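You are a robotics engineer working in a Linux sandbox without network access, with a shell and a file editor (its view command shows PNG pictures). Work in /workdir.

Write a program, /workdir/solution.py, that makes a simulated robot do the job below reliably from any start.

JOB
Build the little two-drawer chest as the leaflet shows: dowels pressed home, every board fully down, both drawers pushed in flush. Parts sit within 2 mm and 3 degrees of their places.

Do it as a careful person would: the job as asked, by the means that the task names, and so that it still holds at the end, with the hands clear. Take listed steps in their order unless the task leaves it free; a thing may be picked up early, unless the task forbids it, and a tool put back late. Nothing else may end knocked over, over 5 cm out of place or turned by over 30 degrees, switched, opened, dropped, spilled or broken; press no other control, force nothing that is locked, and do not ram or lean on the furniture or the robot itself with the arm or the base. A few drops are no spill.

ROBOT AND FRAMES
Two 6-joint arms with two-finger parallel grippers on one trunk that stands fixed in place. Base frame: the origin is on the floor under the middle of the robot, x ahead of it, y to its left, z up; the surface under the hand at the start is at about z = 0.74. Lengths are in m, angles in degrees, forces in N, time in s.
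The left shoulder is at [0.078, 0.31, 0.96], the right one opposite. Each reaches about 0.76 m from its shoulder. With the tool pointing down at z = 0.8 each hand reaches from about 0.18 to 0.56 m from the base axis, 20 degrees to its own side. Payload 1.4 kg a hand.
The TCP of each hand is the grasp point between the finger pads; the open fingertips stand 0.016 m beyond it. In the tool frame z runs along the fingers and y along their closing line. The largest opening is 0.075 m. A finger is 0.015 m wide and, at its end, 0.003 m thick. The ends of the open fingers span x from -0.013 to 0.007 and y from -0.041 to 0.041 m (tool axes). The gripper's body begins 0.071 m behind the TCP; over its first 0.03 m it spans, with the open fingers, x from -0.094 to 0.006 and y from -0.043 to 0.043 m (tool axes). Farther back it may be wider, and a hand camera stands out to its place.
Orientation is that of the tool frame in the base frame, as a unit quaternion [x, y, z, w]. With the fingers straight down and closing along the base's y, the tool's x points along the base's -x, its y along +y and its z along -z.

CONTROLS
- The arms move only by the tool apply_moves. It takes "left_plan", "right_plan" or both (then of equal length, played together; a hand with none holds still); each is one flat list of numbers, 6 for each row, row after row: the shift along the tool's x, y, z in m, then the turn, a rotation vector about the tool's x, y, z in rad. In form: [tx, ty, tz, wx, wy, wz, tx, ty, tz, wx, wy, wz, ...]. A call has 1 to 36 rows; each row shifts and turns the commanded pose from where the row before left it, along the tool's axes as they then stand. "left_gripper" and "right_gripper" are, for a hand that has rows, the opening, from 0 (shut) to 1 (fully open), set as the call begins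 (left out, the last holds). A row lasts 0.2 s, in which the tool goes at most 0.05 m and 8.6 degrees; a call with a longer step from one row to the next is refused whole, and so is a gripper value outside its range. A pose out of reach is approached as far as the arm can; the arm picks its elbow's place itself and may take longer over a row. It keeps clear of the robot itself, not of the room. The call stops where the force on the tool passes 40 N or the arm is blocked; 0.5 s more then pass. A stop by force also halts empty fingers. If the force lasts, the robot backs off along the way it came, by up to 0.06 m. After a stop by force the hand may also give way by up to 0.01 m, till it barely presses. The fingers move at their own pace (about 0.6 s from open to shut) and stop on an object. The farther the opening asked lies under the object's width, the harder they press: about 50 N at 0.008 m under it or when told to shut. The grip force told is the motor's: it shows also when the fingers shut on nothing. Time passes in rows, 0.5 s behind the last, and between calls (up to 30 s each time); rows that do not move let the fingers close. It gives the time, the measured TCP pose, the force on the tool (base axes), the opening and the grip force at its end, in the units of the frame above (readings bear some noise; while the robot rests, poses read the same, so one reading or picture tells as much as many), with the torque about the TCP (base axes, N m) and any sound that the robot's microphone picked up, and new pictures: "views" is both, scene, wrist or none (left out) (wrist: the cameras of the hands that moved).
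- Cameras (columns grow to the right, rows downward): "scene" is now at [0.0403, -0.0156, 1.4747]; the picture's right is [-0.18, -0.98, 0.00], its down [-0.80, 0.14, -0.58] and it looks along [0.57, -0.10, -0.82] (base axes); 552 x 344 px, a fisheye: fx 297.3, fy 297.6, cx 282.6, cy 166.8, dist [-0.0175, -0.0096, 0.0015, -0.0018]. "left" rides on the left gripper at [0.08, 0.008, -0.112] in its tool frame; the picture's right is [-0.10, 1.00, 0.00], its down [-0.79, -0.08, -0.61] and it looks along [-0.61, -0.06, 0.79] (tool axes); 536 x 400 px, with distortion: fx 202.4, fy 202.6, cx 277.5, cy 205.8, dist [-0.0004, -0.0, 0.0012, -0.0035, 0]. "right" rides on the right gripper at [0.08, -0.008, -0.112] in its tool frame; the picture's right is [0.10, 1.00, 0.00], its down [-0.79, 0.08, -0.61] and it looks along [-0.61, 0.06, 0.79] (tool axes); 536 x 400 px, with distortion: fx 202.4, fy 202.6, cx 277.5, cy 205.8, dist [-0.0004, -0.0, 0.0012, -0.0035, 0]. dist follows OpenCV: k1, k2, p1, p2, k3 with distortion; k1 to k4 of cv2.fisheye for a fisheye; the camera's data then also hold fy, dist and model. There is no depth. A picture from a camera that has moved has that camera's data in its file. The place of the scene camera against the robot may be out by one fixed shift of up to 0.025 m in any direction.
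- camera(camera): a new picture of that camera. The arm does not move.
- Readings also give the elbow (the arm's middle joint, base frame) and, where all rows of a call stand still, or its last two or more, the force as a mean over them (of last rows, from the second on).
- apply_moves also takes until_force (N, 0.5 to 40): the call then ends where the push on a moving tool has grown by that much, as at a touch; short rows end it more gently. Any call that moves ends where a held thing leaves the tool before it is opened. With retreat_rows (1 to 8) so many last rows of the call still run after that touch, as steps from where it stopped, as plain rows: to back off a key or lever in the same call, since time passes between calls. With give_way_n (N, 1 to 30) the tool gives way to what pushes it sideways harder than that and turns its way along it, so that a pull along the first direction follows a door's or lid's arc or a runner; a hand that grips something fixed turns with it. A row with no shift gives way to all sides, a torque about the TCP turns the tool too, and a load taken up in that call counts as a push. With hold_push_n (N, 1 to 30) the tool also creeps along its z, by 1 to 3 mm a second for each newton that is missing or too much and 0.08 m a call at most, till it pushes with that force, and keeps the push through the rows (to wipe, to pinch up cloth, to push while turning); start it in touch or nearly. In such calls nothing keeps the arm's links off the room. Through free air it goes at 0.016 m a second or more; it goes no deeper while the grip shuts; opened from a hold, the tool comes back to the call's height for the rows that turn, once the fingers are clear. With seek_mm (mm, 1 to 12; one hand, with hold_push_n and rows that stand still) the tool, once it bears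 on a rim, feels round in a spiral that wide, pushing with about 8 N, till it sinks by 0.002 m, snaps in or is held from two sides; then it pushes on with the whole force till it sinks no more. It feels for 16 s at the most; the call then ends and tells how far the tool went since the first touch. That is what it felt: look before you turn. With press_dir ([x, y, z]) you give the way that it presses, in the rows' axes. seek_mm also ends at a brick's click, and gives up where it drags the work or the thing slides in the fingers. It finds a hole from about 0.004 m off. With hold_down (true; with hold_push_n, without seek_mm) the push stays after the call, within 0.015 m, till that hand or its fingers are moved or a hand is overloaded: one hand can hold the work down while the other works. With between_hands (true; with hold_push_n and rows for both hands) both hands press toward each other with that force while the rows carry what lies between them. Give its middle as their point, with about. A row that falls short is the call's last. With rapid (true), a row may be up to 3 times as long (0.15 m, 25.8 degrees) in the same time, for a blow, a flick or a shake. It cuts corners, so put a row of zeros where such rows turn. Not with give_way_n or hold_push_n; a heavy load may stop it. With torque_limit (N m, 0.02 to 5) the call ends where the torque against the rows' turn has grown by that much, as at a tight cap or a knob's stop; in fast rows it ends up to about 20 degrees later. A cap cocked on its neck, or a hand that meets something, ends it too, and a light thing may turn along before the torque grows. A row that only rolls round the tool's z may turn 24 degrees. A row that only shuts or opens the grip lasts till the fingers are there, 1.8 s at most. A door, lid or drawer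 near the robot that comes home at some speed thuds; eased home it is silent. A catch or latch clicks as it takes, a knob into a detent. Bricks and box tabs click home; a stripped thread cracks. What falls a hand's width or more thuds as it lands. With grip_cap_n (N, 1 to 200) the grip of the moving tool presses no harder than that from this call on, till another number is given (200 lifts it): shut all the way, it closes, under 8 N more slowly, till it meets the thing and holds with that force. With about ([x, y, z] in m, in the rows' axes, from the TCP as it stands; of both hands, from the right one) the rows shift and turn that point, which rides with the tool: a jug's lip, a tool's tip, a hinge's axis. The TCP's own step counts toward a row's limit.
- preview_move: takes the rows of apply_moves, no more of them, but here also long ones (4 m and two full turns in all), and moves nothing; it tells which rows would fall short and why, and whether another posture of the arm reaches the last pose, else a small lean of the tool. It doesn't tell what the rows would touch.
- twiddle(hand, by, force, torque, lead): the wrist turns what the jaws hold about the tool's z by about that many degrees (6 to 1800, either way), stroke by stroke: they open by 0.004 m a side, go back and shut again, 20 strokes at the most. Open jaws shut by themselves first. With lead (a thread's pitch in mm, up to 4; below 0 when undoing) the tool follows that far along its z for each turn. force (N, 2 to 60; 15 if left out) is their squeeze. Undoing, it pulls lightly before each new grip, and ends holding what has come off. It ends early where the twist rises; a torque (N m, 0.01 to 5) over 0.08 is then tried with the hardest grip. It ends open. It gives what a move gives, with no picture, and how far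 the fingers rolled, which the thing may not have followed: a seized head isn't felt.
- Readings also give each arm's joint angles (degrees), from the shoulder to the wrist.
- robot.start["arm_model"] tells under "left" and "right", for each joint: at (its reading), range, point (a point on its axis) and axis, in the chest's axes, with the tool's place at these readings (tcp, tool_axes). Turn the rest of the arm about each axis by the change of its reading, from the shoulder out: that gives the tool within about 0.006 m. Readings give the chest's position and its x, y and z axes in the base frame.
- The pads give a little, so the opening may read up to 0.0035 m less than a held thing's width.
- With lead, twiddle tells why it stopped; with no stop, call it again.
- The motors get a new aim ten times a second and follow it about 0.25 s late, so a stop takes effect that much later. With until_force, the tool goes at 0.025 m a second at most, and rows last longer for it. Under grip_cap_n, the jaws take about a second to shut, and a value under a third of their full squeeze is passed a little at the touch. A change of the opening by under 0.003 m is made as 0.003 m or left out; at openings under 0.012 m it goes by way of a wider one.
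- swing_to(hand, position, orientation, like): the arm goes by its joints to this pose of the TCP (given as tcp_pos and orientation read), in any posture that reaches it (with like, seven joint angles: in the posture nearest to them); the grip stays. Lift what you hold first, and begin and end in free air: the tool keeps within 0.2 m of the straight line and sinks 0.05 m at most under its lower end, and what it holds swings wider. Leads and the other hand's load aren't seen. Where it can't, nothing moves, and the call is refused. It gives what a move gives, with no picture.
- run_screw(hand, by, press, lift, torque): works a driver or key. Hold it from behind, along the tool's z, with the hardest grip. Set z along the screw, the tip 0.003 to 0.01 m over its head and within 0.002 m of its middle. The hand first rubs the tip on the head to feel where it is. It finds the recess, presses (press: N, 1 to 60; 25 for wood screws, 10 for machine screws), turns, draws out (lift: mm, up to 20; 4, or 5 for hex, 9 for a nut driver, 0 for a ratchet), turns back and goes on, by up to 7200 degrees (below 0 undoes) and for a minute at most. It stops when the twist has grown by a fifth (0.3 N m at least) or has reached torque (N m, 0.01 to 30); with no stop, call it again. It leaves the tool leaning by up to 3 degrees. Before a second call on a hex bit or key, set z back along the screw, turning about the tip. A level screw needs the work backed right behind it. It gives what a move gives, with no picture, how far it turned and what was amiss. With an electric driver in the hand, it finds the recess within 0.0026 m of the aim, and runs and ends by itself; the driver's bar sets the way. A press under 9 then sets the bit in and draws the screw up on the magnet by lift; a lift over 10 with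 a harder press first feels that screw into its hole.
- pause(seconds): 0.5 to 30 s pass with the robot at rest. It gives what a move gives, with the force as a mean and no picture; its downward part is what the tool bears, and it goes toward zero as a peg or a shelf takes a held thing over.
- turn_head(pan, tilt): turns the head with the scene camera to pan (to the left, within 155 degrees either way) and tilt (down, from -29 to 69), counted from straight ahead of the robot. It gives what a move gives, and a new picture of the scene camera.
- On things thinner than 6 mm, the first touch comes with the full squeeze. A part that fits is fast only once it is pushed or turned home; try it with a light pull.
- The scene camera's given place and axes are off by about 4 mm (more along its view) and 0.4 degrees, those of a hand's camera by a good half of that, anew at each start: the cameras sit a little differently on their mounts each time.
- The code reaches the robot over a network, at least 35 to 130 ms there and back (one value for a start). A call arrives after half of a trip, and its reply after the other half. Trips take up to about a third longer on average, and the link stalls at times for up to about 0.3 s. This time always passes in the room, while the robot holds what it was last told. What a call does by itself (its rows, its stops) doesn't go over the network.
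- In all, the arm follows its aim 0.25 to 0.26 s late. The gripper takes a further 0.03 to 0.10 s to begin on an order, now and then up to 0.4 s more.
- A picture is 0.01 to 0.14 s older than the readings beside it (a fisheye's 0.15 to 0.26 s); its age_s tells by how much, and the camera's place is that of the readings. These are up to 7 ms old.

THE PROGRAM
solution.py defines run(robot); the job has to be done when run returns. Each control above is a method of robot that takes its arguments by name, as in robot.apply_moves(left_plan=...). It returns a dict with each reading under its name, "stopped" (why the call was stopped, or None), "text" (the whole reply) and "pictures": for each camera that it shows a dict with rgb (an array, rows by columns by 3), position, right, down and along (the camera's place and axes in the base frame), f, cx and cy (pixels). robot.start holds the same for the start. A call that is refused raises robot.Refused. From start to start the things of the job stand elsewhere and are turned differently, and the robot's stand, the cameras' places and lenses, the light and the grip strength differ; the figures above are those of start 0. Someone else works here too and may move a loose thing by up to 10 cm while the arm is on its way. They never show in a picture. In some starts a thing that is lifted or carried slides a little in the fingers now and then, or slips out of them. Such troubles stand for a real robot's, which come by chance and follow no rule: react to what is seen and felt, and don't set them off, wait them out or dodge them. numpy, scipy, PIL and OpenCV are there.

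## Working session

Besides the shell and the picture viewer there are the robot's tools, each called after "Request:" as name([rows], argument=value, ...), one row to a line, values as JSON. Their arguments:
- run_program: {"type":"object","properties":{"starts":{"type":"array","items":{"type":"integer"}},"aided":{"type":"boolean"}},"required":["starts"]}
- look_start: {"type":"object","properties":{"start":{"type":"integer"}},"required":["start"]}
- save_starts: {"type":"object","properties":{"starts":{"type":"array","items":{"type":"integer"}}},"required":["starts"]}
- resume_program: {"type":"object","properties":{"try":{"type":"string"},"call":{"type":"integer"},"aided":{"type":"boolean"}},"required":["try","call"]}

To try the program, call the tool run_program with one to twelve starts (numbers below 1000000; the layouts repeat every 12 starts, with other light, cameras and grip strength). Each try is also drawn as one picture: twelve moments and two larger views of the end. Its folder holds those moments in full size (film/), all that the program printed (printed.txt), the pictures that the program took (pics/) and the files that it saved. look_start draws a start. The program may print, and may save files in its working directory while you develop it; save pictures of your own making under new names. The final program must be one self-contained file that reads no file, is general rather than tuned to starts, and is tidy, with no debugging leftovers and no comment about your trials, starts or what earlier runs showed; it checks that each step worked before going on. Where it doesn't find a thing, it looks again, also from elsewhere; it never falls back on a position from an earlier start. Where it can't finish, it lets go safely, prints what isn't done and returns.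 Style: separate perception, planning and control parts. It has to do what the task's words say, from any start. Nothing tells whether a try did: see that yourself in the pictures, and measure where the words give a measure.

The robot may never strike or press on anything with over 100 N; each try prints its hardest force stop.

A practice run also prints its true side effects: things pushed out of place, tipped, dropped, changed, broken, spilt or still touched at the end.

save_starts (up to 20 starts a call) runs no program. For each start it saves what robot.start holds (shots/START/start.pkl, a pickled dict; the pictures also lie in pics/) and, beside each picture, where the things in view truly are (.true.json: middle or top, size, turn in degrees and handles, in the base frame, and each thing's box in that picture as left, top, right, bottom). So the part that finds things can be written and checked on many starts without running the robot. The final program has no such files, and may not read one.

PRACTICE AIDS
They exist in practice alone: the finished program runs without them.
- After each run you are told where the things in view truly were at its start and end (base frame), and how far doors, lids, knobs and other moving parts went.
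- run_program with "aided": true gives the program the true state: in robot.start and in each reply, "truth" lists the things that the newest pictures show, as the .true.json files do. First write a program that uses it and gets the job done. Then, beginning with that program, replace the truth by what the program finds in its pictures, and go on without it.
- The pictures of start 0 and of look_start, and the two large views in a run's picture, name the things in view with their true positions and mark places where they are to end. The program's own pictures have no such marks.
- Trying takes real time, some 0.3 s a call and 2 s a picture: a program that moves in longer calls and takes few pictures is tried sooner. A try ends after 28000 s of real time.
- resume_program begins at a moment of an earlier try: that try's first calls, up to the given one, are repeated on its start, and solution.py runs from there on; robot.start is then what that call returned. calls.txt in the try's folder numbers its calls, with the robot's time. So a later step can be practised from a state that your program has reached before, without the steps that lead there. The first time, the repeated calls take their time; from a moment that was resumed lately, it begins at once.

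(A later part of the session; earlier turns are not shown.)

```bash
cd /workdir; ls; wc -l src/*.py dev/*.py; cat dev/mk.sh; cat src/a_geometry.py src/b_kit.py
```

```text
__pycache__
dev
pics
runs
shots
solution.py
src
start0
tmp
   103 src/a_geometry.py
   117 src/b_kit.py
   127 src/c_arm.py
   350 src/d_vision.py
    97 src/e_calibration.py
   191 src/f_search.py
    85 src/g_grips.py
   227 src/h_planner.py
   191 src/i_control.py
   123 src/j_survey.py
    53 src/k_board.py
    52 dev/bot1.py
    45 dev/cal1.py
    10 dev/cal2.py
    31 dev/cal3.py
   118 dev/cell0.py
    11 dev/crop.py
    34 dev/dbg.py
    24 dev/e1.py
    26 dev/e2.py
    26 dev/e3.py
    22 dev/e4.py
    13 dev/e5.py
    32 dev/e6.py
    16 dev/e7.py
     2 dev/env.py
    29 dev/fitkin.py
    15 dev/fr.py
    43 dev/geo.py
    28 dev/kin.py
    36 dev/lib0.py
    13 dev/mont.py
    65 dev/probe.py
    14 dev/ser.py
    24 dev/stiff.py
    14 dev/t1.py
    16 dev/t10.py
     8 dev/t11.py
    12 dev/t12.py
    49 dev/t13.py
     7 dev/t14.py
    18 dev/t2.py
    30 dev/t20.py
    17 dev/t21.py
    17 dev/t3.py
    31 dev/t4.py
    28 dev/t5.py
     7 dev/t6.py
    27 dev/t7.py
    21 dev/t8.py
    23 dev/t9.py
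     5 dev/view.py
    17 dev/x1.py
    22 dev/x2.py
    30 dev/x3.py
    35 dev/x4.py
    29 dev/x5.py
    16 dev/x6.py
    28 dev/x7.py
    15 dev/y1.py
  2915 total
#!/bin/bash
# usage: mk.sh files... : dev build of solution.py
cd /workdir; cat src/[a-z]_*.py dev/dbg.py dev/probe.py "$@" > solution.py; python3 -m py_compile solution.py
"""Builds the two-drawer chest of the leaflet with a two-armed robot.

The work is described in the frame of the blue work board (x away from the robot, y to the
left, z up from the board's face).  The parts of the program are: geometry and kit, arm model,
perception, planning, control, and the steps of the job.
"""
import itertools

import cv2
import numpy as np
from scipy.spatial.transform import Rotation

MM = 0.001
DEG = np.pi / 180
HANDS = ('left', 'right')


class Trouble(Exception):
    """A step could not be done the way it was tried."""


# ======================================================================================
# Geometry
# ======================================================================================

def rot_x(a):
    c, s = np.cos(a), np.sin(a)
    return np.array([[1, 0, 0], [0, c, -s], [0, s, c]])


def rot_y(a):
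    c, s = np.cos(a), np.sin(a)
    return np.array([[c, 0, s], [0, 1, 0], [-s, 0, c]])


def rot_z(a):
    c, s = np.cos(a), np.sin(a)
    return np.array([[c, -s, 0], [s, c, 0], [0, 0, 1]])


def rot_about(vector):
    return cv2.Rodrigues(np.asarray(vector, float))[0]


def rotvec(R):
    return Rotation.from_matrix(R).as_rotvec()


def pose(p=(0, 0, 0), R=None):
    T = np.eye(4)
    T[:3, 3] = p
    if R is not None:
        T[:3, :3] = R
    return T


def inverse(T):
    return np.linalg.inv(T)


def apply(T, points):
    """One or many points, moved by one or many poses."""
    points = np.asarray(points)
    shift = T[..., :3, 3] if T.ndim == 2 or points.ndim == 1 else T[..., None, :3, 3]
    return points @ np.swapaxes(T[..., :3, :3], -1, -2) + shift


def step_pose(step):
    """Pose of a small step: a shift and a rotation vector."""
    return pose(step[:3], rot_about(step[3:]))


def step_between(A, B):
    """The step, in the axes of A, that leads from pose A to pose B."""
    return np.r_[A[:3, :3].T @ (B[:3, 3] - A[:3, 3]), rotvec(A[:3, :3].T @ B[:3, :3])]


def shifted(T, shift):
    T = T.copy()
    T[..., :3, 3] += shift
    return T


def raised(T, height):
    return shifted(T, (0, 0, height))


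def blend(A, B, share):
    return A @ step_pose(share * step_between(A, B))


def unit(v):
    v = np.asarray(v, float)
    return v / np.linalg.norm(v, axis=-1, keepdims=True)


def heading(T):
    return np.arctan2(T[1, 0], T[0, 0])


def spread(x, y, z, rx, ry, rz):
    """Covariance of a pose from standard deviations in millimetres and degrees."""
    return np.diag(np.square([x * MM, y * MM, z * MM, rx * DEG, ry * DEG, rz * DEG]))


# ======================================================================================
# The kit: shapes of the parts, in millimetres, each in its own frame
# ======================================================================================

OTHER, WHITE, BLUE, WOOD, PINK, BLACK, BROWN, GREY = range(8)


class Part:
    """A rigid thing, and where it is.

    Its outline comes from boxes and from round pieces (pins, holes); the bulk lists further
    boxes that only take up room.  A held part has a hand, and a grip: its pose in that tool's frame.
    """

    def __init__(self, name, boxes=(), rounds=(), bulk=(), at=None, edges=True):
        self.name = name
        self.boxes, self.bulk = ([(np.array(b[0:6:2]) * MM, np.array(b[1:6:2]) * MM, b[6]) for b in group]
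                                 for group in (boxes, bulk))
        self.rounds = [(points * MM, colour) for points, colour in rounds]
        self.edges = edges
        self.pose = np.eye(4) if at is None else at
        self.cov = spread(0.4, 0.4, 0.2, 0.1, 0.1, 0.2)
        self.hand = None
        self.grip = None
        self.home = False

    def doubt(self, cov, axes=np.eye(3)):
        """Sets how uncertain the pose is, along and about some axes."""
        turn = np.kron(np.eye(2), self.pose[:3, :3].T @ axes)
        self.cov = turn @ cov @ turn.T


def turned(profile, x=0.0, y=0.0):
    """Points on an upright round piece; the profile lists (height, radius)."""
    a = np.arange(16) * np.pi / 8
    return np.vstack([np.c_[x + r * np.cos(a), y + r * np.sin(a), np.full(16, z)] for z, r in profile])


PEGS = (-42, 30)
PLINTH_X, PLINTH_TOP = 85, 17
HOLES = [(PLINTH_X + x, y) for y in (-127.5, 0, 127.5) for x in PEGS]
HOLDER_Y = -178
HOLDER_HOLES = [(x, HOLDER_Y) for x in (-100, -60, -20, 20, 60, 100)]
UPRIGHTS = {'partition': (54.2, 185, 0), 'right side': (67.5, 232, -127.5), 'left side': (67.5, 279, 127.5)}
BACK_Y = 322
TABLE = -9


def make_board():
    """The work board with all that is fixed to it: the plinth, a dowel holder, rails and clips."""
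    holes = [(turned([(PLINTH_TOP, 4.2)], x, y), BLACK) for x, y in HOLES]
    rails = [(-150, -50, y - 6, y + 6, 0, 25, BLACK) for y in (-70, 70)]
    racks = [(y, 40, 8) for _, y, _ in UPRIGHTS.values()] + [(BACK_Y, 75, 2)]
    clips = [(a * x - 8, a * x + 8, y + b * (half + 2) - 2, y + b * (half + 2) + 2, 0, 16, BLACK)
             for y, x, half in racks for a in (-1, 1) for b in (-1, 1)]
    boxes = [(-180, 180, -350.3, 350.3, -8, -0.7, BLUE), (17.6, 152.4, -134.8, 134.8, 2.5, 16.8, WHITE),
             (-120, 120, -193.3, -163, 0.5, 11.3, BLACK)]
    return Part('work board', boxes, holes, rails + clips)


def make_upright(name):
    rear, y, _ = UPRIGHTS[name]
    pins = [(turned([(75, 4), (82.5, 4), (84.7, 2.5)], x), WOOD) for x in PEGS]
    return Part(name, [(-67.5, rear, -7.4, 7.4, 0.5, 74.7, WHITE)], pins,
                [(x - 4, x + 4, -4, 4, 75, 85, WOOD) for x in PEGS], pose((0, y * MM, 0)))


def make_back():
    return Part('back', [(-124.5, 124.5, -1.4, 1.4, -0.3, 73.2, BROWN)], at=pose((0, BACK_Y * MM, 0)))


def make_top():
    return Part('top', [(-67.4, 67.4, -134.8, 134.8, 0.3, 14.8, WHITE), (55.6, 67.4, -134.8, 134.8, 14.8, 40, WHITE)],
                at=pose((-0.1, 0, 0.025)))


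def make_drawer(at):
    """A drawer; its frame is at the middle of the front's lower edge, with x toward the back."""
    boxes = [(0, 7.8, -55.2, 55.2, 0.5, 73, PINK), (7.8, 119, -50.3, -44.8, 0, 63, WOOD),
             (7.8, 119, 44.8, 50.3, 0, 63, WOOD), (114, 119, -44.8, 44.8, 0, 63, WOOD), (7.8, 114, -44.8, 44.8, 0, 4.5, WOOD)]
    knob = turned([(-20, 5), (-17, 8), (-13, 8)])[:, ::-1] + [0, 0, 36.5]
    return Part('drawer', boxes, [(knob, WOOD)], [(-20, 0, -8, 8, 28.5, 44.5, WOOD)], at)


def make_dowel(at):
    """A dowel; its frame is in its middle, with z along it."""
    shape = turned([(-15, 2.6), (-13.3, 4), (13.3, 4), (15, 2.6)])
    return Part('dowel', rounds=[(shape, WOOD)], bulk=[(-3.8, 3.8, -3.8, 3.8, -15, 15, WOOD)], at=at)


def make_room(distance):
    """The table, and the space taken by the leaflets, by things beside the board and by the robot."""
    trunk = 170 - distance / MM
    return Part('room', [(-215, 600, -900, 900, -60, TABLE, GREY)], edges=False, bulk=[
        (270, 600, -900, 900, TABLE, 260, OTHER), (-215, 270, 395, 900, TABLE, 70, OTHER),
        (-215, 270, -900, -395, TABLE, 70, OTHER), (trunk - 200, trunk, -900, 900, -300, 700, OTHER)])


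class World:
    """What is known of the things on the table."""

    def __init__(self):
        self.room, self.board = None, make_board()
        self.uprights = [make_upright(name) for name in UPRIGHTS]
        self.back, self.top = make_back(), make_top()
        self.drawers, self.dowels = [], []

    def parts(self):
        return [self.board, *self.uprights, self.back, self.top, *self.drawers, *self.dowels]

    def loose_dowels(self):
        return [dowel for dowel in self.dowels if not dowel.home and not dowel.hand]

    def load(self, hand):
        return next((part for part in self.parts() if part.hand == hand), None)
```

```bash
cd /workdir; cat src/c_arm.py src/d_vision.py
```

```text
# ======================================================================================
# The arms: kinematics in the robot's base frame, and the shape of a hand
# ======================================================================================

SHOULDER = {'left': np.array([0.06, 0.3, 0.96]), 'right': np.array([0.06, -0.3, 0.96])}
SHOULDER_OUT, UPPER_ARM, FOREARM, FOREARM_BEND, WRIST = 0.0191, 0.264, 0.2531, 0.2398, 0.0748
TOOL = np.array([0.0441, 0, 0.1654])
JOINT_LOW = np.array([-120, -60, 27, -81, -80, -110]) * DEG
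JOINT_HIGH = np.array([120, 105, 165, 81, 80, 110]) * DEG
STIFFNESS = np.array([350, 350, 350, 20, 20, 20.0])
STICKING = np.array([0.1, 0.4, 0.5, 0.8, 0.6, 0.4]) * DEG
FULL_OPENING = 0.075
TIP = 0.016


def chain(q, hand):
    """The joints' places and axes, and the tool's pose."""
    R1 = rot_z(q[0])
    R2, R3, R4 = R1 @ rot_y(q[1]), R1 @ rot_y(q[1] + q[2] - FOREARM_BEND), R1 @ rot_y(q[1] + q[2] + q[3])
    R6 = R4 @ rot_x(q[4]) @ rot_z(q[5])
    shoulder = SHOULDER[hand] + SHOULDER_OUT * R1[:, 0]
    elbow = shoulder + UPPER_ARM * R2[:, 2]
    wrist = elbow + FOREARM * R3[:, 2]
    hub = wrist + WRIST * R4[:, 2]
    places = np.array([SHOULDER[hand], shoulder, elbow, wrist, hub, hub])
    axes = np.array([R1[:, 2], R1[:, 1], R1[:, 1], R1[:, 1], R4[:, 0], R6[:, 2]])
    return places, axes, pose(hub + R6 @ TOOL, R6)


def forward(q, hand):
    return chain(q, hand)[2]


def jacobian(q, hand, point=(0, 0, 0)):
    """Shift and turn (base axes) of a point of the tool for a turn of each joint."""
    places, axes, tool = chain(q, hand)
    return np.vstack([np.cross(axes, apply(tool, point) - places).T, axes.T])


def backward(T, hand):
    """Joint angles for one or many tool poses; NaN beyond the arm's length."""
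    R = T[..., :3, :3]
    hub = T[..., :3, 3] - R @ TOOL - SHOULDER[hand]
    q0 = np.arctan2(hub[..., 1], hub[..., 0])
    c, s = np.cos(q0)[..., None], np.sin(q0)[..., None]
    ahead, aside = c * R[..., 0, :] + s * R[..., 1, :], c * R[..., 1, :] - s * R[..., 0, :]
    pitch = np.arctan2(ahead[..., 2], R[..., 2, 2]) % (2 * np.pi)
    out = np.hypot(hub[..., 0], hub[..., 1]) - SHOULDER_OUT - WRIST * np.sin(pitch)
    up = hub[..., 2] - WRIST * np.cos(pitch)
    cosine = (out ** 2 + up ** 2 - UPPER_ARM ** 2 - FOREARM ** 2) / (2 * UPPER_ARM * FOREARM)
    bend = np.where(np.abs(cosine) < 1, np.arccos(np.clip(cosine, -1, 1)), np.nan)
    q1 = np.arctan2(out, up) - np.arctan2(FOREARM * np.sin(bend), UPPER_ARM + FOREARM * np.cos(bend))
    q2 = bend + FOREARM_BEND
    return np.stack([q0, q1, q2, pitch - q1 - q2, -np.arcsin(np.clip(aside[..., 2], -1, 1)),
                     np.arctan2(aside[..., 0], aside[..., 1])], axis=-1)


def read_joints(reply, hand):
    """Joint angles that agree best with the rounded readings of joints, elbow and tool."""
    angles = reply[hand + '_joint angles']
    side = -1 if hand == 'left' else 1
    q = np.array([side * angles[0], angles[1], angles[3], angles[4], side * (angles[5] - 90), side * angles[6]]) * DEG
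    places, axes, tool = chain(q, hand)
    elbow = np.cross(axes, places[2] - places).T * [1, 1, 0, 0, 0, 0]
    turn = Rotation.from_quat(reply[hand + '_orientation']).as_matrix() @ tool[:3, :3].T
    J = np.vstack([np.eye(6), jacobian(q, hand), elbow[:2]])
    gap = np.r_[np.zeros(6), reply[hand + '_tcp_pos'] - tool[:3, 3], rotvec(turn), (reply[hand + '_elbow'] - places[2])[:2]]
    weight = 1 / np.r_[[0.04 * DEG] * 6, [0.06 * MM] * 3, [0.05 * DEG] * 3, [0.12 * MM] * 2]
    return q + np.linalg.lstsq(J * weight[:, None], gap * weight, rcond=None)[0]


def joint_room(q):
    """How far the nearest joint is from its limit; negative if beyond it or out of reach."""
    return np.nan_to_num(np.minimum(q - JOINT_LOW, JOINT_HIGH - q), nan=-1.0).min(axis=-1)


def tool_axes(azimuth, tilt, roll=0.0):
    """Fingers down, tilted forward toward the azimuth with the camera underneath, then rolled."""
    return rot_z(azimuth) @ rot_y(-tilt) @ np.diag([-1.0, 1, -1]) @ rot_z(roll)


# Along a finger, in millimetres: z in the tool frame, x of its back edge, its thickness.
FINGER = np.array([(16, -13, 3), (12, -15.5, 3.7), (8, -18, 4.5), (0, -25, 6.5), (-10, -33, 9.5), (-20, -43, 12.5),
                   (-32, -59, 16), (-42, -80, 19), (-54, -94, 23), (-68, -94, 25)])
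FINGER_FRONT = 5
HAND_BOXES = [(-94, 7, -44, 44, -101, -68, BLACK), (-76, -12, -32, 32, -200, -101, BLACK),
              (-12, 70, -10, 10, -134, -122, BLACK), (66, 100, -22, 22, -138, -114, BLACK), (72, 92, -22, 22, -114, -104, BLACK)]


def hand_boxes(width):
    """Boxes round a hand that is open this wide."""
    half = width / MM / 2
    boxes = list(HAND_BOXES)
    for (z1, front, thin), (z0, back, thick) in zip(FINGER[:-1], FINGER[1:]):
        outer, edge = half + (thin + thick) / 2, (front + back) / 2
        boxes += [(edge, FINGER_FRONT, low, high, z0, z1, BLACK) for low, high in ((half, outer), (-outer, -half))]
    return boxes


def make_hand(hand, width, at):
    part = Part(hand + ' hand', hand_boxes(width), at=at, edges=False)
    part.hand = hand
    return part


class Arm:
    """One arm: its readings, its command, the side of its gears' play, and the sag of its joints."""

    def __init__(self, hand, reply):
        self.hand = hand
        self.q = self.command = read_joints(reply, hand)
        self.command_known = True
        self.sense, self.sag = np.zeros(6), np.zeros(6)
        self.read(reply)

    def read(self, reply):
        """Takes in new readings and tells how far the joints have gone."""
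        before, self.q = self.q, read_joints(reply, self.hand)
        moved = self.q - before
        self.sense = np.clip(self.sense + moved / (0.12 * DEG) * (np.abs(moved) > 0.07 * DEG), -1, 1)
        lead = self.command - self.q
        self.sag = np.clip(self.sag, lead - 1.3 * STICKING, lead + 1.3 * STICKING)
        self.width = reply[self.hand + '_width']
        self.force = np.array(reply.get(self.hand + '_mean force', reply[self.hand + '_wrist_force']))
        return np.linalg.norm(moved)


# ======================================================================================
# Perception: pictures, outlines of the parts in them, and fits of poses to the outlines
# ======================================================================================

# Usual log brightness and log red/blue ratio of each material; unknown for OTHER.
TINT = np.array([[np.nan, np.nan], [0, 0.05], [-0.8, -0.45], [-0.4, 0.6], [-0.4, 0.3],
                 [-1.6, 0.05], [-1.2, 0.65], [-0.15, 0.0]])
BOX_EDGES = [(axis, a, b) for axis in range(3) for a in (0, 1) for b in (0, 1)]


class Picture:
    """One picture, its lens, and the camera's pose in the board frame."""

    def __init__(self, data, hand=None):
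        self.hand = hand
        self.rgb = data['rgb'].astype(np.float32)
        self.size = np.array(self.rgb.shape[1::-1])
        self.focal = np.array([data['f'], data.get('fy', data['f'])])
        self.centre = np.array([data['cx'], data['cy']])
        self.dist = np.r_[data.get('dist', ()), np.zeros(5)][:5]
        self.fisheye = data.get('model') == 'fisheye'
        u, _, v = np.linalg.svd(np.array([data['right'], data['down'], data['along']]).T)
        self.given = pose(data['position'], u @ v)
        self.pose = self.given
        self.cov = self.solids = self.free = self.outline = self.counts = None
        self.blockers, self.sound = [], False

    def bend(self, xy):
        r2 = np.sum(xy * xy, axis=-1, keepdims=True)
        if self.fisheye:
            r = np.sqrt(r2) + 1e-12
            angle = np.arctan(r)
            return xy * angle * np.polyval(np.r_[self.dist[3::-1], 1], angle ** 2) / r
        k1, k2, p1, p2, k3 = self.dist
        p = np.array([p2, p1])
        return xy * (1 + r2 * (k1 + r2 * (k2 + r2 * k3)) + 2 * (xy @ p)[..., None]) + p * r2

    def project(self, points):
        """Pixels and depths of points of the board frame."""
        local = (points - self.pose[:3, 3]) @ self.pose[:3, :3]
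        depth = local[..., 2]
        xy = np.clip(local[..., :2] / np.maximum(depth, 1e-4)[..., None], -8, 8)
        return self.bend(xy) * self.focal + self.centre, depth

    def rays(self, pixels):
        """Directions through pixels, scaled to unit depth."""
        bent = (np.asarray(pixels, float) - self.centre) / self.focal
        if self.fisheye:
            r = np.linalg.norm(bent, axis=-1, keepdims=True) + 1e-12
            angle = r
            for _ in range(4):
                angle = r / np.polyval(np.r_[self.dist[3::-1], 1], angle ** 2)
            xy = bent * np.tan(np.minimum(angle, 1.5)) / r
        else:
            xy = bent
            for _ in range(3):
                xy = xy + bent - self.bend(xy)
        return np.concatenate([xy, np.ones_like(xy[..., :1])], axis=-1) @ self.pose[:3, :3].T

    def on_level(self, pixels, z):
        rays = self.rays(pixels)
        return self.pose[:3, 3] + rays * ((z - self.pose[2, 3]) / rays[..., 2:])

    def inside(self, pixels, margin=2):
        return np.all((pixels > margin) & (pixels < self.size - 1 - margin), axis=-1)

    def sample(self, pixels, image=None):
        image = self.rgb if image is None else image
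        flat = pixels.reshape(-1, pixels.shape[-2], 2).astype(np.float32)
        values = cv2.remap(image, flat, None, cv2.INTER_LINEAR, borderMode=cv2.BORDER_REPLICATE)
        return values.reshape(pixels.shape[:-1] + image.shape[2:])


class Solids:
    """The boxes of some parts as they stand, for rays and distances."""

    def __init__(self, parts, bulk=True):
        rows = [(part, lo, hi, colour) for part in parts for lo, hi, colour in part.boxes + part.bulk * bulk]
        self.parts = [row[0] for row in rows]
        self.axes = np.array([part.pose[:3, :3] for part in self.parts]).reshape(-1, 3, 3)
        self.middle = np.array([apply(part.pose, (lo + hi) / 2) for part, lo, hi, _ in rows]).reshape(-1, 3)
        self.half = np.array([(hi - lo) / 2 for _, lo, hi, _ in rows]).reshape(-1, 3)
        self.colour = np.array([row[3] for row in rows] + [OTHER])

    def cast(self, origin, rays):
        """For each ray the depth of the first hit, the box (-1 for none) and its face."""
        shape = rays.shape[:-1]
        rays = rays.reshape(-1, 3).astype(np.float32)
        start = np.einsum('bji,bj->bi', self.axes, origin - self.middle)
        enters, leave = [], np.inf
        for axis in range(3):
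            slope = 1 / (rays @ self.axes[:, :, axis].T.astype(np.float32) + np.float32(1e-9))
            middle = -start[:, axis].astype(np.float32) * slope
            reach = self.half[:, axis].astype(np.float32) * np.abs(slope)
            enters.append(middle - reach)
            leave = np.minimum(leave, middle + reach)
        enter = np.maximum(np.maximum(enters[0], enters[1]), enters[2])
        enter[(enter > leave) | (enter < 0.002)] = np.inf
        box = enter.argmin(axis=1)
        row = np.arange(len(box))
        depth = enter[row, box]
        face = np.argmax([e[row, box] for e in enters], axis=0)
        none = np.isinf(depth)
        return depth.reshape(shape), np.where(none, -1, box).reshape(shape), np.where(none, 0, face).reshape(shape)

    def distance(self, points, far=0.04, steep=1.0):
        """Signed distance of each point from the nearest box, up to a limit; heights count steep times."""
        flat = points.reshape(-1, 3).astype(np.float32)
        order = np.argsort(flat[:, 1])
        x, y, z = ordered = np.ascontiguousarray(flat[order].T)
        least = np.full(len(flat), far, np.float32)
        reach = np.einsum('bij,bj->bi', np.abs(self.axes), self.half) + far
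        low, high = self.middle - reach, self.middle + reach
        for b in np.flatnonzero(np.all((high > ordered.min(axis=1)) & (low < ordered.max(axis=1)), axis=1)):
            i, j = np.searchsorted(y, np.float32([low[b, 1], high[b, 1]]))
            near = i + np.flatnonzero((z[i:j] < high[b, 2]) & (x[i:j] > low[b, 0]) & (x[i:j] < high[b, 0]))
            beyond = np.abs(self.axes[b].T @ (ordered[:, near] - self.middle[b][:, None])) - self.half[b][:, None]
            beyond[np.abs(self.axes[b, 2]).argmax()] *= steep
            outside = np.sqrt(np.square(np.maximum(beyond, 0)).sum(axis=0))
            least[near] = np.minimum(least[near], outside + np.minimum(beyond.max(axis=0), 0))
        result = np.empty_like(least)
        result[order] = least
        return result.reshape(points.shape[:-1])


def box_pieces(picture, part):
    """Short pieces (from, to) of the box edges of a part that face the camera."""
    eye = apply(inverse(part.pose), picture.pose[:3, 3])
    lines = []
    for lo, hi, _ in part.boxes:
        ends = (lo, hi)
        facing = (eye < lo, eye > hi)
        for axis, a, b in BOX_EDGES:
            i, j = (axis + 1) % 3, (axis + 2) % 3
            if facing[a][i] or facing[b][j]:
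                line = np.array([lo, hi])
                line[:, i], line[:, j] = ends[a][i], ends[b][j]
                lines.append(line)
    if not lines:
        return np.zeros((0, 2, 3))
    lines = apply(part.pose, np.array(lines))
    share = np.linspace(0, 1, 41)
    pixels, depth = picture.project(lines[:, :1] + share[:, None] * (lines[:, 1:] - lines[:, :1]))
    seen = picture.inside(pixels, -10) & (depth > 0.02)
    lengths = np.linalg.norm(np.diff(pixels, axis=1), axis=2) * (seen[:, 1:] & seen[:, :-1])
    pieces = [np.zeros((0, 2, 3))]
    for line, run in zip(lines, np.c_[np.zeros(len(lines)), np.cumsum(lengths, axis=1)]):
        if run[-1] > 7:
            cuts = np.interp(np.linspace(1.5, run[-1] - 1.5, int(run[-1] / 16) + 2), run, share)
            points = line[0] + cuts[:, None] * (line[1] - line[0])
            pieces.append(np.stack([points[:-1], points[1:]], axis=1))
    return np.concatenate(pieces)


def round_pieces(picture, points):
    """Short pieces of the outline of a convex round piece, with its inside on their left."""
    pixels, depth = picture.project(points)
    if depth.min() < 0.02 or not picture.inside(pixels).any():
        return np.zeros((0, 2, 3))
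    hull = cv2.convexHull(pixels.astype(np.float32), clockwise=True, returnPoints=False)[:, 0]
    hull = np.r_[hull, hull[0]]
    run = np.r_[0, np.cumsum(np.linalg.norm(np.diff(pixels[hull], axis=0), axis=1))]
    if run[-1] < 11:
        return np.zeros((0, 2, 3))
    middles = np.linspace(0, run[-1], max(6, int(run[-1] / 4)), endpoint=False)
    at = (middles[:, None] + [-0.8, 0.8]) % run[-1]
    return np.stack([np.interp(at, run, points[hull, axis]) for axis in range(3)], axis=-1)


class Outline:
    """The pieces of outline that a picture should show, and the edges found near each."""

    def __init__(self, picture, parts, solids, reach):
        pieces, owner, colour = [np.zeros((0, 2, 3))], [], []
        for index, part in enumerate(parts):
            if part.edges:
                groups = [(round_pieces(picture, apply(part.pose, points)), c) for points, c in part.rounds]
                for found, c in groups + [(box_pieces(picture, part), -1)]:
                    pieces.append(found)
                    owner += [index] * len(found)
                    colour += [c] * len(found)
        pieces, owner, colour = np.concatenate(pieces), np.array(owner, int), np.array(colour, int)
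        pixels, depth = picture.project(pieces)
        along = unit(pixels[:, 1] - pixels[:, 0] + 1e-9)
        normal = np.c_[-along[:, 1], along[:, 0]]
        across = pixels[:, :, None] + np.array([-2.6, -0.8, 0.8, 2.6])[:, None] * normal[:, None, None]
        hit, box, face = solids.cast(picture.pose[:3, 3], picture.rays(across))
        label, seen = box * 3 + face, solids.colour[box]
        is_round = colour >= 0
        hidden = hit < (depth * 0.96 - 0.002)[:, :, None]
        grazing = picture.focal[0] * 0.06
        near = np.abs(hit - depth[:, :, None]) < depth[:, :, None] / grazing
        index_of = {id(part): index for index, part in enumerate(parts)}
        own = np.array([index_of.get(id(part), -1) for part in solids.parts] + [-1])[box] == owner[:, None, None]
        step = (label[:, :, 1] != label[:, :, 2]) & np.any((own & near)[:, :, 1:3], axis=2)
        flush = (face[:, :, 1] == face[:, :, 2]) & (seen[:, :, 1] == seen[:, :, 2]) & np.all(near[:, :, 1:3], axis=2)
        step &= ~(flush & np.all(own[:, :, 1:3], axis=2))
        contrast = seen[:, :, 1] != seen[:, :, 2]
        alone = (label[:, :, 0] == label[:, :, 1]) & (label[:, :, 2] == label[:, :, 3])
        plain = (seen[:, :, 0] == seen[:, :, 1]) & (seen[:, :, 2] == seen[:, :, 3])
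        good_box = np.all(step & (alone | (contrast & plain)), axis=1) & np.all(seen[:, 0] == seen[:, 1], axis=1)
        covered = hit < (depth - 0.0006 - depth / picture.focal[0])[:, :, None]
        sunk = np.any(covered[:, :, 1], axis=1) & (colour != BLACK)
        good_round = ~sunk & ~np.any(hidden[:, :, :2] | (hidden & ~own)[:, :, 2:], axis=(1, 2))
        keep = np.where(is_round, good_round, good_box) & np.all(picture.inside(pixels, 4), axis=1)
        sides = np.c_[np.where(is_round, colour, seen[:, 0, 1]), seen[:, 0, 2]]

        self.picture, self.owner, self.sides = picture, owner[keep], sides[keep]
        self.pixels, self.normal, self.points = pixels[keep], normal[keep], pieces[keep].mean(axis=1)
        self.noise = np.where(is_round, 0.5, np.where(np.all(alone & contrast, axis=1), 0.3, 0.55))[keep]
        moved = picture.project(self.points[:, None] + np.vstack([np.zeros(3), 1e-4 * np.eye(3)]))[0]
        self.slope = np.einsum('nij,nj->ni', moved[:, 1:] - moved[:, :1], self.normal) / 1e-4
        self.offsets, self.weights = self.search(reach) if keep.any() else (np.zeros((0, 3)), np.zeros((0, 3)))

    def search(self, reach):
        """The three likeliest edges across each piece: their offsets in pixels and their weights."""
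        steps = np.arange(-reach - 2, reach + 2.1, 0.5)
        share = np.linspace(0, 1, 7)[:, None]
        line = self.pixels[:, :1] + share * (self.pixels[:, 1:] - self.pixels[:, :1])
        profile = self.picture.sample(line[:, :, None] + steps[:, None] * self.normal[:, None, None]).mean(axis=1)
        change = profile[:, 3:] + profile[:, 2:-1] - profile[:, 1:-2] - profile[:, :-3]
        strength = np.sqrt(np.square(change).mean(axis=2)) / 2
        before, middle, after = strength[:, :-2], strength[:, 1:-1], strength[:, 2:]
        fine = 0.25 * (after - before) / np.maximum(2 * middle - before - after, 1e-3)
        offsets = (steps[2:-3] + 0.25) + np.clip(fine, -0.25, 0.25)
        logs = np.log(profile + 12)
        jump = logs[:, :-5] - logs[:, 5:]
        light, tint = jump.mean(axis=2), jump[..., 0] - jump[..., 2]
        expected = TINT[self.sides[:, 0]] - TINT[self.sides[:, 1]]
        misfit = np.square((light - expected[:, :1]) / 0.6) + np.square((tint - 0.8 * expected[:, 1:]) / 0.28)
        match = np.where(np.isnan(misfit), 0.4, 0.04 + np.exp(-0.5 * np.nan_to_num(misfit)))
        weights = np.where((middle >= before) & (middle > after), match * middle ** 2 / (middle ** 2 + 36), 0)
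        best = np.argsort(-weights * (1 - 0.3 * np.abs(offsets) / reach), axis=1)[:, :4]
        return np.take_along_axis(offsets, best, 1), np.take_along_axis(weights, best, 1)

    def jacobian(self, T):
        """Pixels that each piece moves for a step of a frame T that carries it."""
        return np.c_[self.slope @ T[:3, :3], np.cross(self.points - T[:3, 3], self.slope) @ T[:3, :3]]


def agreement(offsets, weights, moved, width):
    """Weight of each found edge when the pieces have moved so far."""
    return weights * np.exp(-0.5 * np.square((offsets - moved[..., None]) / width))


def solve_offsets(J, offsets, weights, noise, mean, cov, widths, starts):
    """The robust step that lays the pieces on their edges, and its information matrix."""
    prior = np.linalg.inv(cov)
    trials = [np.zeros(len(mean))]
    if starts:
        draws = np.random.default_rng(0).standard_normal((starts, len(mean))) @ np.linalg.cholesky(cov).T + mean
        scores = agreement(offsets, weights, draws @ J.T, widths[0]).max(axis=2).sum(axis=1)
        trials += list(draws[np.argsort(-scores)[:5]])
    best = None
    rows = np.arange(len(J))
    for step in trials:
        for width in widths:
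            for _ in range(2):
                support = agreement(offsets, weights, J @ step, width)
                choice = support.argmax(axis=1)
                trust = support[rows, choice] / (support.sum(axis=1) + 0.12)
                scale = trust / (noise ** 2 + max(width - 0.7, 0) ** 2)
                information = J.T @ (J * scale[:, None])
                step = np.linalg.solve(information + prior, J.T @ (scale * offsets[rows, choice]) + prior @ mean)
        score = 3 * trust.sum() - 0.5 * (step - mean) @ prior @ (step - mean)
        if best is None or score > best[0]:
            best = score, step, information, trust
    return best[1:]


def fit(pictures, parts, free=(), blockers=()):
    """Adjusts the pictures' cameras and the free parts to the edges; all need a covariance.

    A held part rides on the camera of its hand.  Returns for each part the number of pieces
    of outline that were looked for and the number found.
    """
    blocks = list(pictures) + list(free)
    cameras = {picture.hand: picture for picture in pictures}
    carrier = {id(part): cameras.get(part.hand) if part.hand else None for part in list(parts) + list(blockers)}
    size = 6 * len(blocks)
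    cov = np.zeros((size, size))
    for i, block in enumerate(blocks):
        cov[6 * i:6 * i + 6, 6 * i:6 * i + 6] = block.cov
    total = np.zeros(size)
    reach = None
    for round_number in range(4):
        solids = Solids(list(parts) + list(blockers), bulk=False)
        outlines = [Outline(picture, parts, solids, reach or 4) for picture in pictures]
        J = np.zeros((sum(len(o.owner) for o in outlines), size))
        first = 0
        for outline in outlines:
            rows = slice(first, first + len(outline.owner))
            first = rows.stop
            for i, block in enumerate(blocks):
                rides = np.array([part is block or carrier[id(part)] is block for part in parts], float)
                sign = rides[outline.owner] - (block is outline.picture)
                J[rows, 6 * i:6 * i + 6] = sign[:, None] * outline.jacobian(block.pose)
        owner = np.concatenate([o.owner for o in outlines])
        if len(J) == 0:
            trust, information = np.zeros(0), 0
            break
        if reach is None:
            doubts = np.sqrt(np.sum(J @ cov * J, axis=1))
            doubt = max(np.percentile(doubts[owner == i], 80) for i in np.unique(owner))
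            reach = int(np.clip(2.5 * doubt + 2, 4, 36))
            for outline in outlines:
                if reach > 4 and len(outline.owner):
                    outline.offsets, outline.weights = outline.search(reach)
        offsets, weights, noise = (np.concatenate([getattr(o, key) for o in outlines])
                                   for key in ('offsets', 'weights', 'noise'))
        widths = np.geomspace(np.clip(reach / 4, 1.2, 4), 0.7, 3 if reach <= 4 else 5)
        starts = 0 if reach <= 5 else min(25 * reach, 600)
        step, information, trust = solve_offsets(J, offsets, weights, noise, -total, cov, widths, starts)
        total += step
        for i, block in enumerate(blocks):
            before, block.pose = block.pose, block.pose @ step_pose(step[6 * i:6 * i + 6])
            for part in list(parts) + list(blockers):
                if carrier[id(part)] is block:
                    part.pose = block.pose @ inverse(before) @ part.pose
        moved = np.abs(J @ step).max()
        if moved < 0.7 and reach <= 6:
            break
        reach = 4 if moved < 8 else 6
    after = np.linalg.inv(information + np.linalg.inv(cov))
    for i, block in enumerate(blocks):
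        block.cov = after[6 * i:6 * i + 6, 6 * i:6 * i + 6]
    first = 0
    for outline in outlines:
        outline.trust = trust[first:first + len(outline.owner)]
        outline.picture.outline = outline
        first += len(outline.owner)
    return {part: (int(np.sum(owner == i)), int(np.sum(trust[owner == i] > 0.4))) for i, part in enumerate(parts)}


def refine(pictures, parts, free, blockers):
    """Fits, but keeps only what the edges bear out.  Returns the parts that were found."""
    before = {part: (part.pose, part.cov) for part in free}
    for part in free:
        part.cov = part.cov + spread(0.1, 0.1, 0.1, 0.05, 0.05, 0.05)
    counts = fit(pictures, parts, free, blockers)
    seen = [part for part, (looked, found) in counts.items() if found >= max(6, 0.5 * looked)]
    for picture in pictures:
        picture.sound = np.sum(picture.outline.trust > 0.4) >= max(6, 0.5 * len(picture.outline.trust))
        picture.counts = counts
    for part in free:
        if part not in seen:
            part.pose, part.cov = before[part]
    return seen
```

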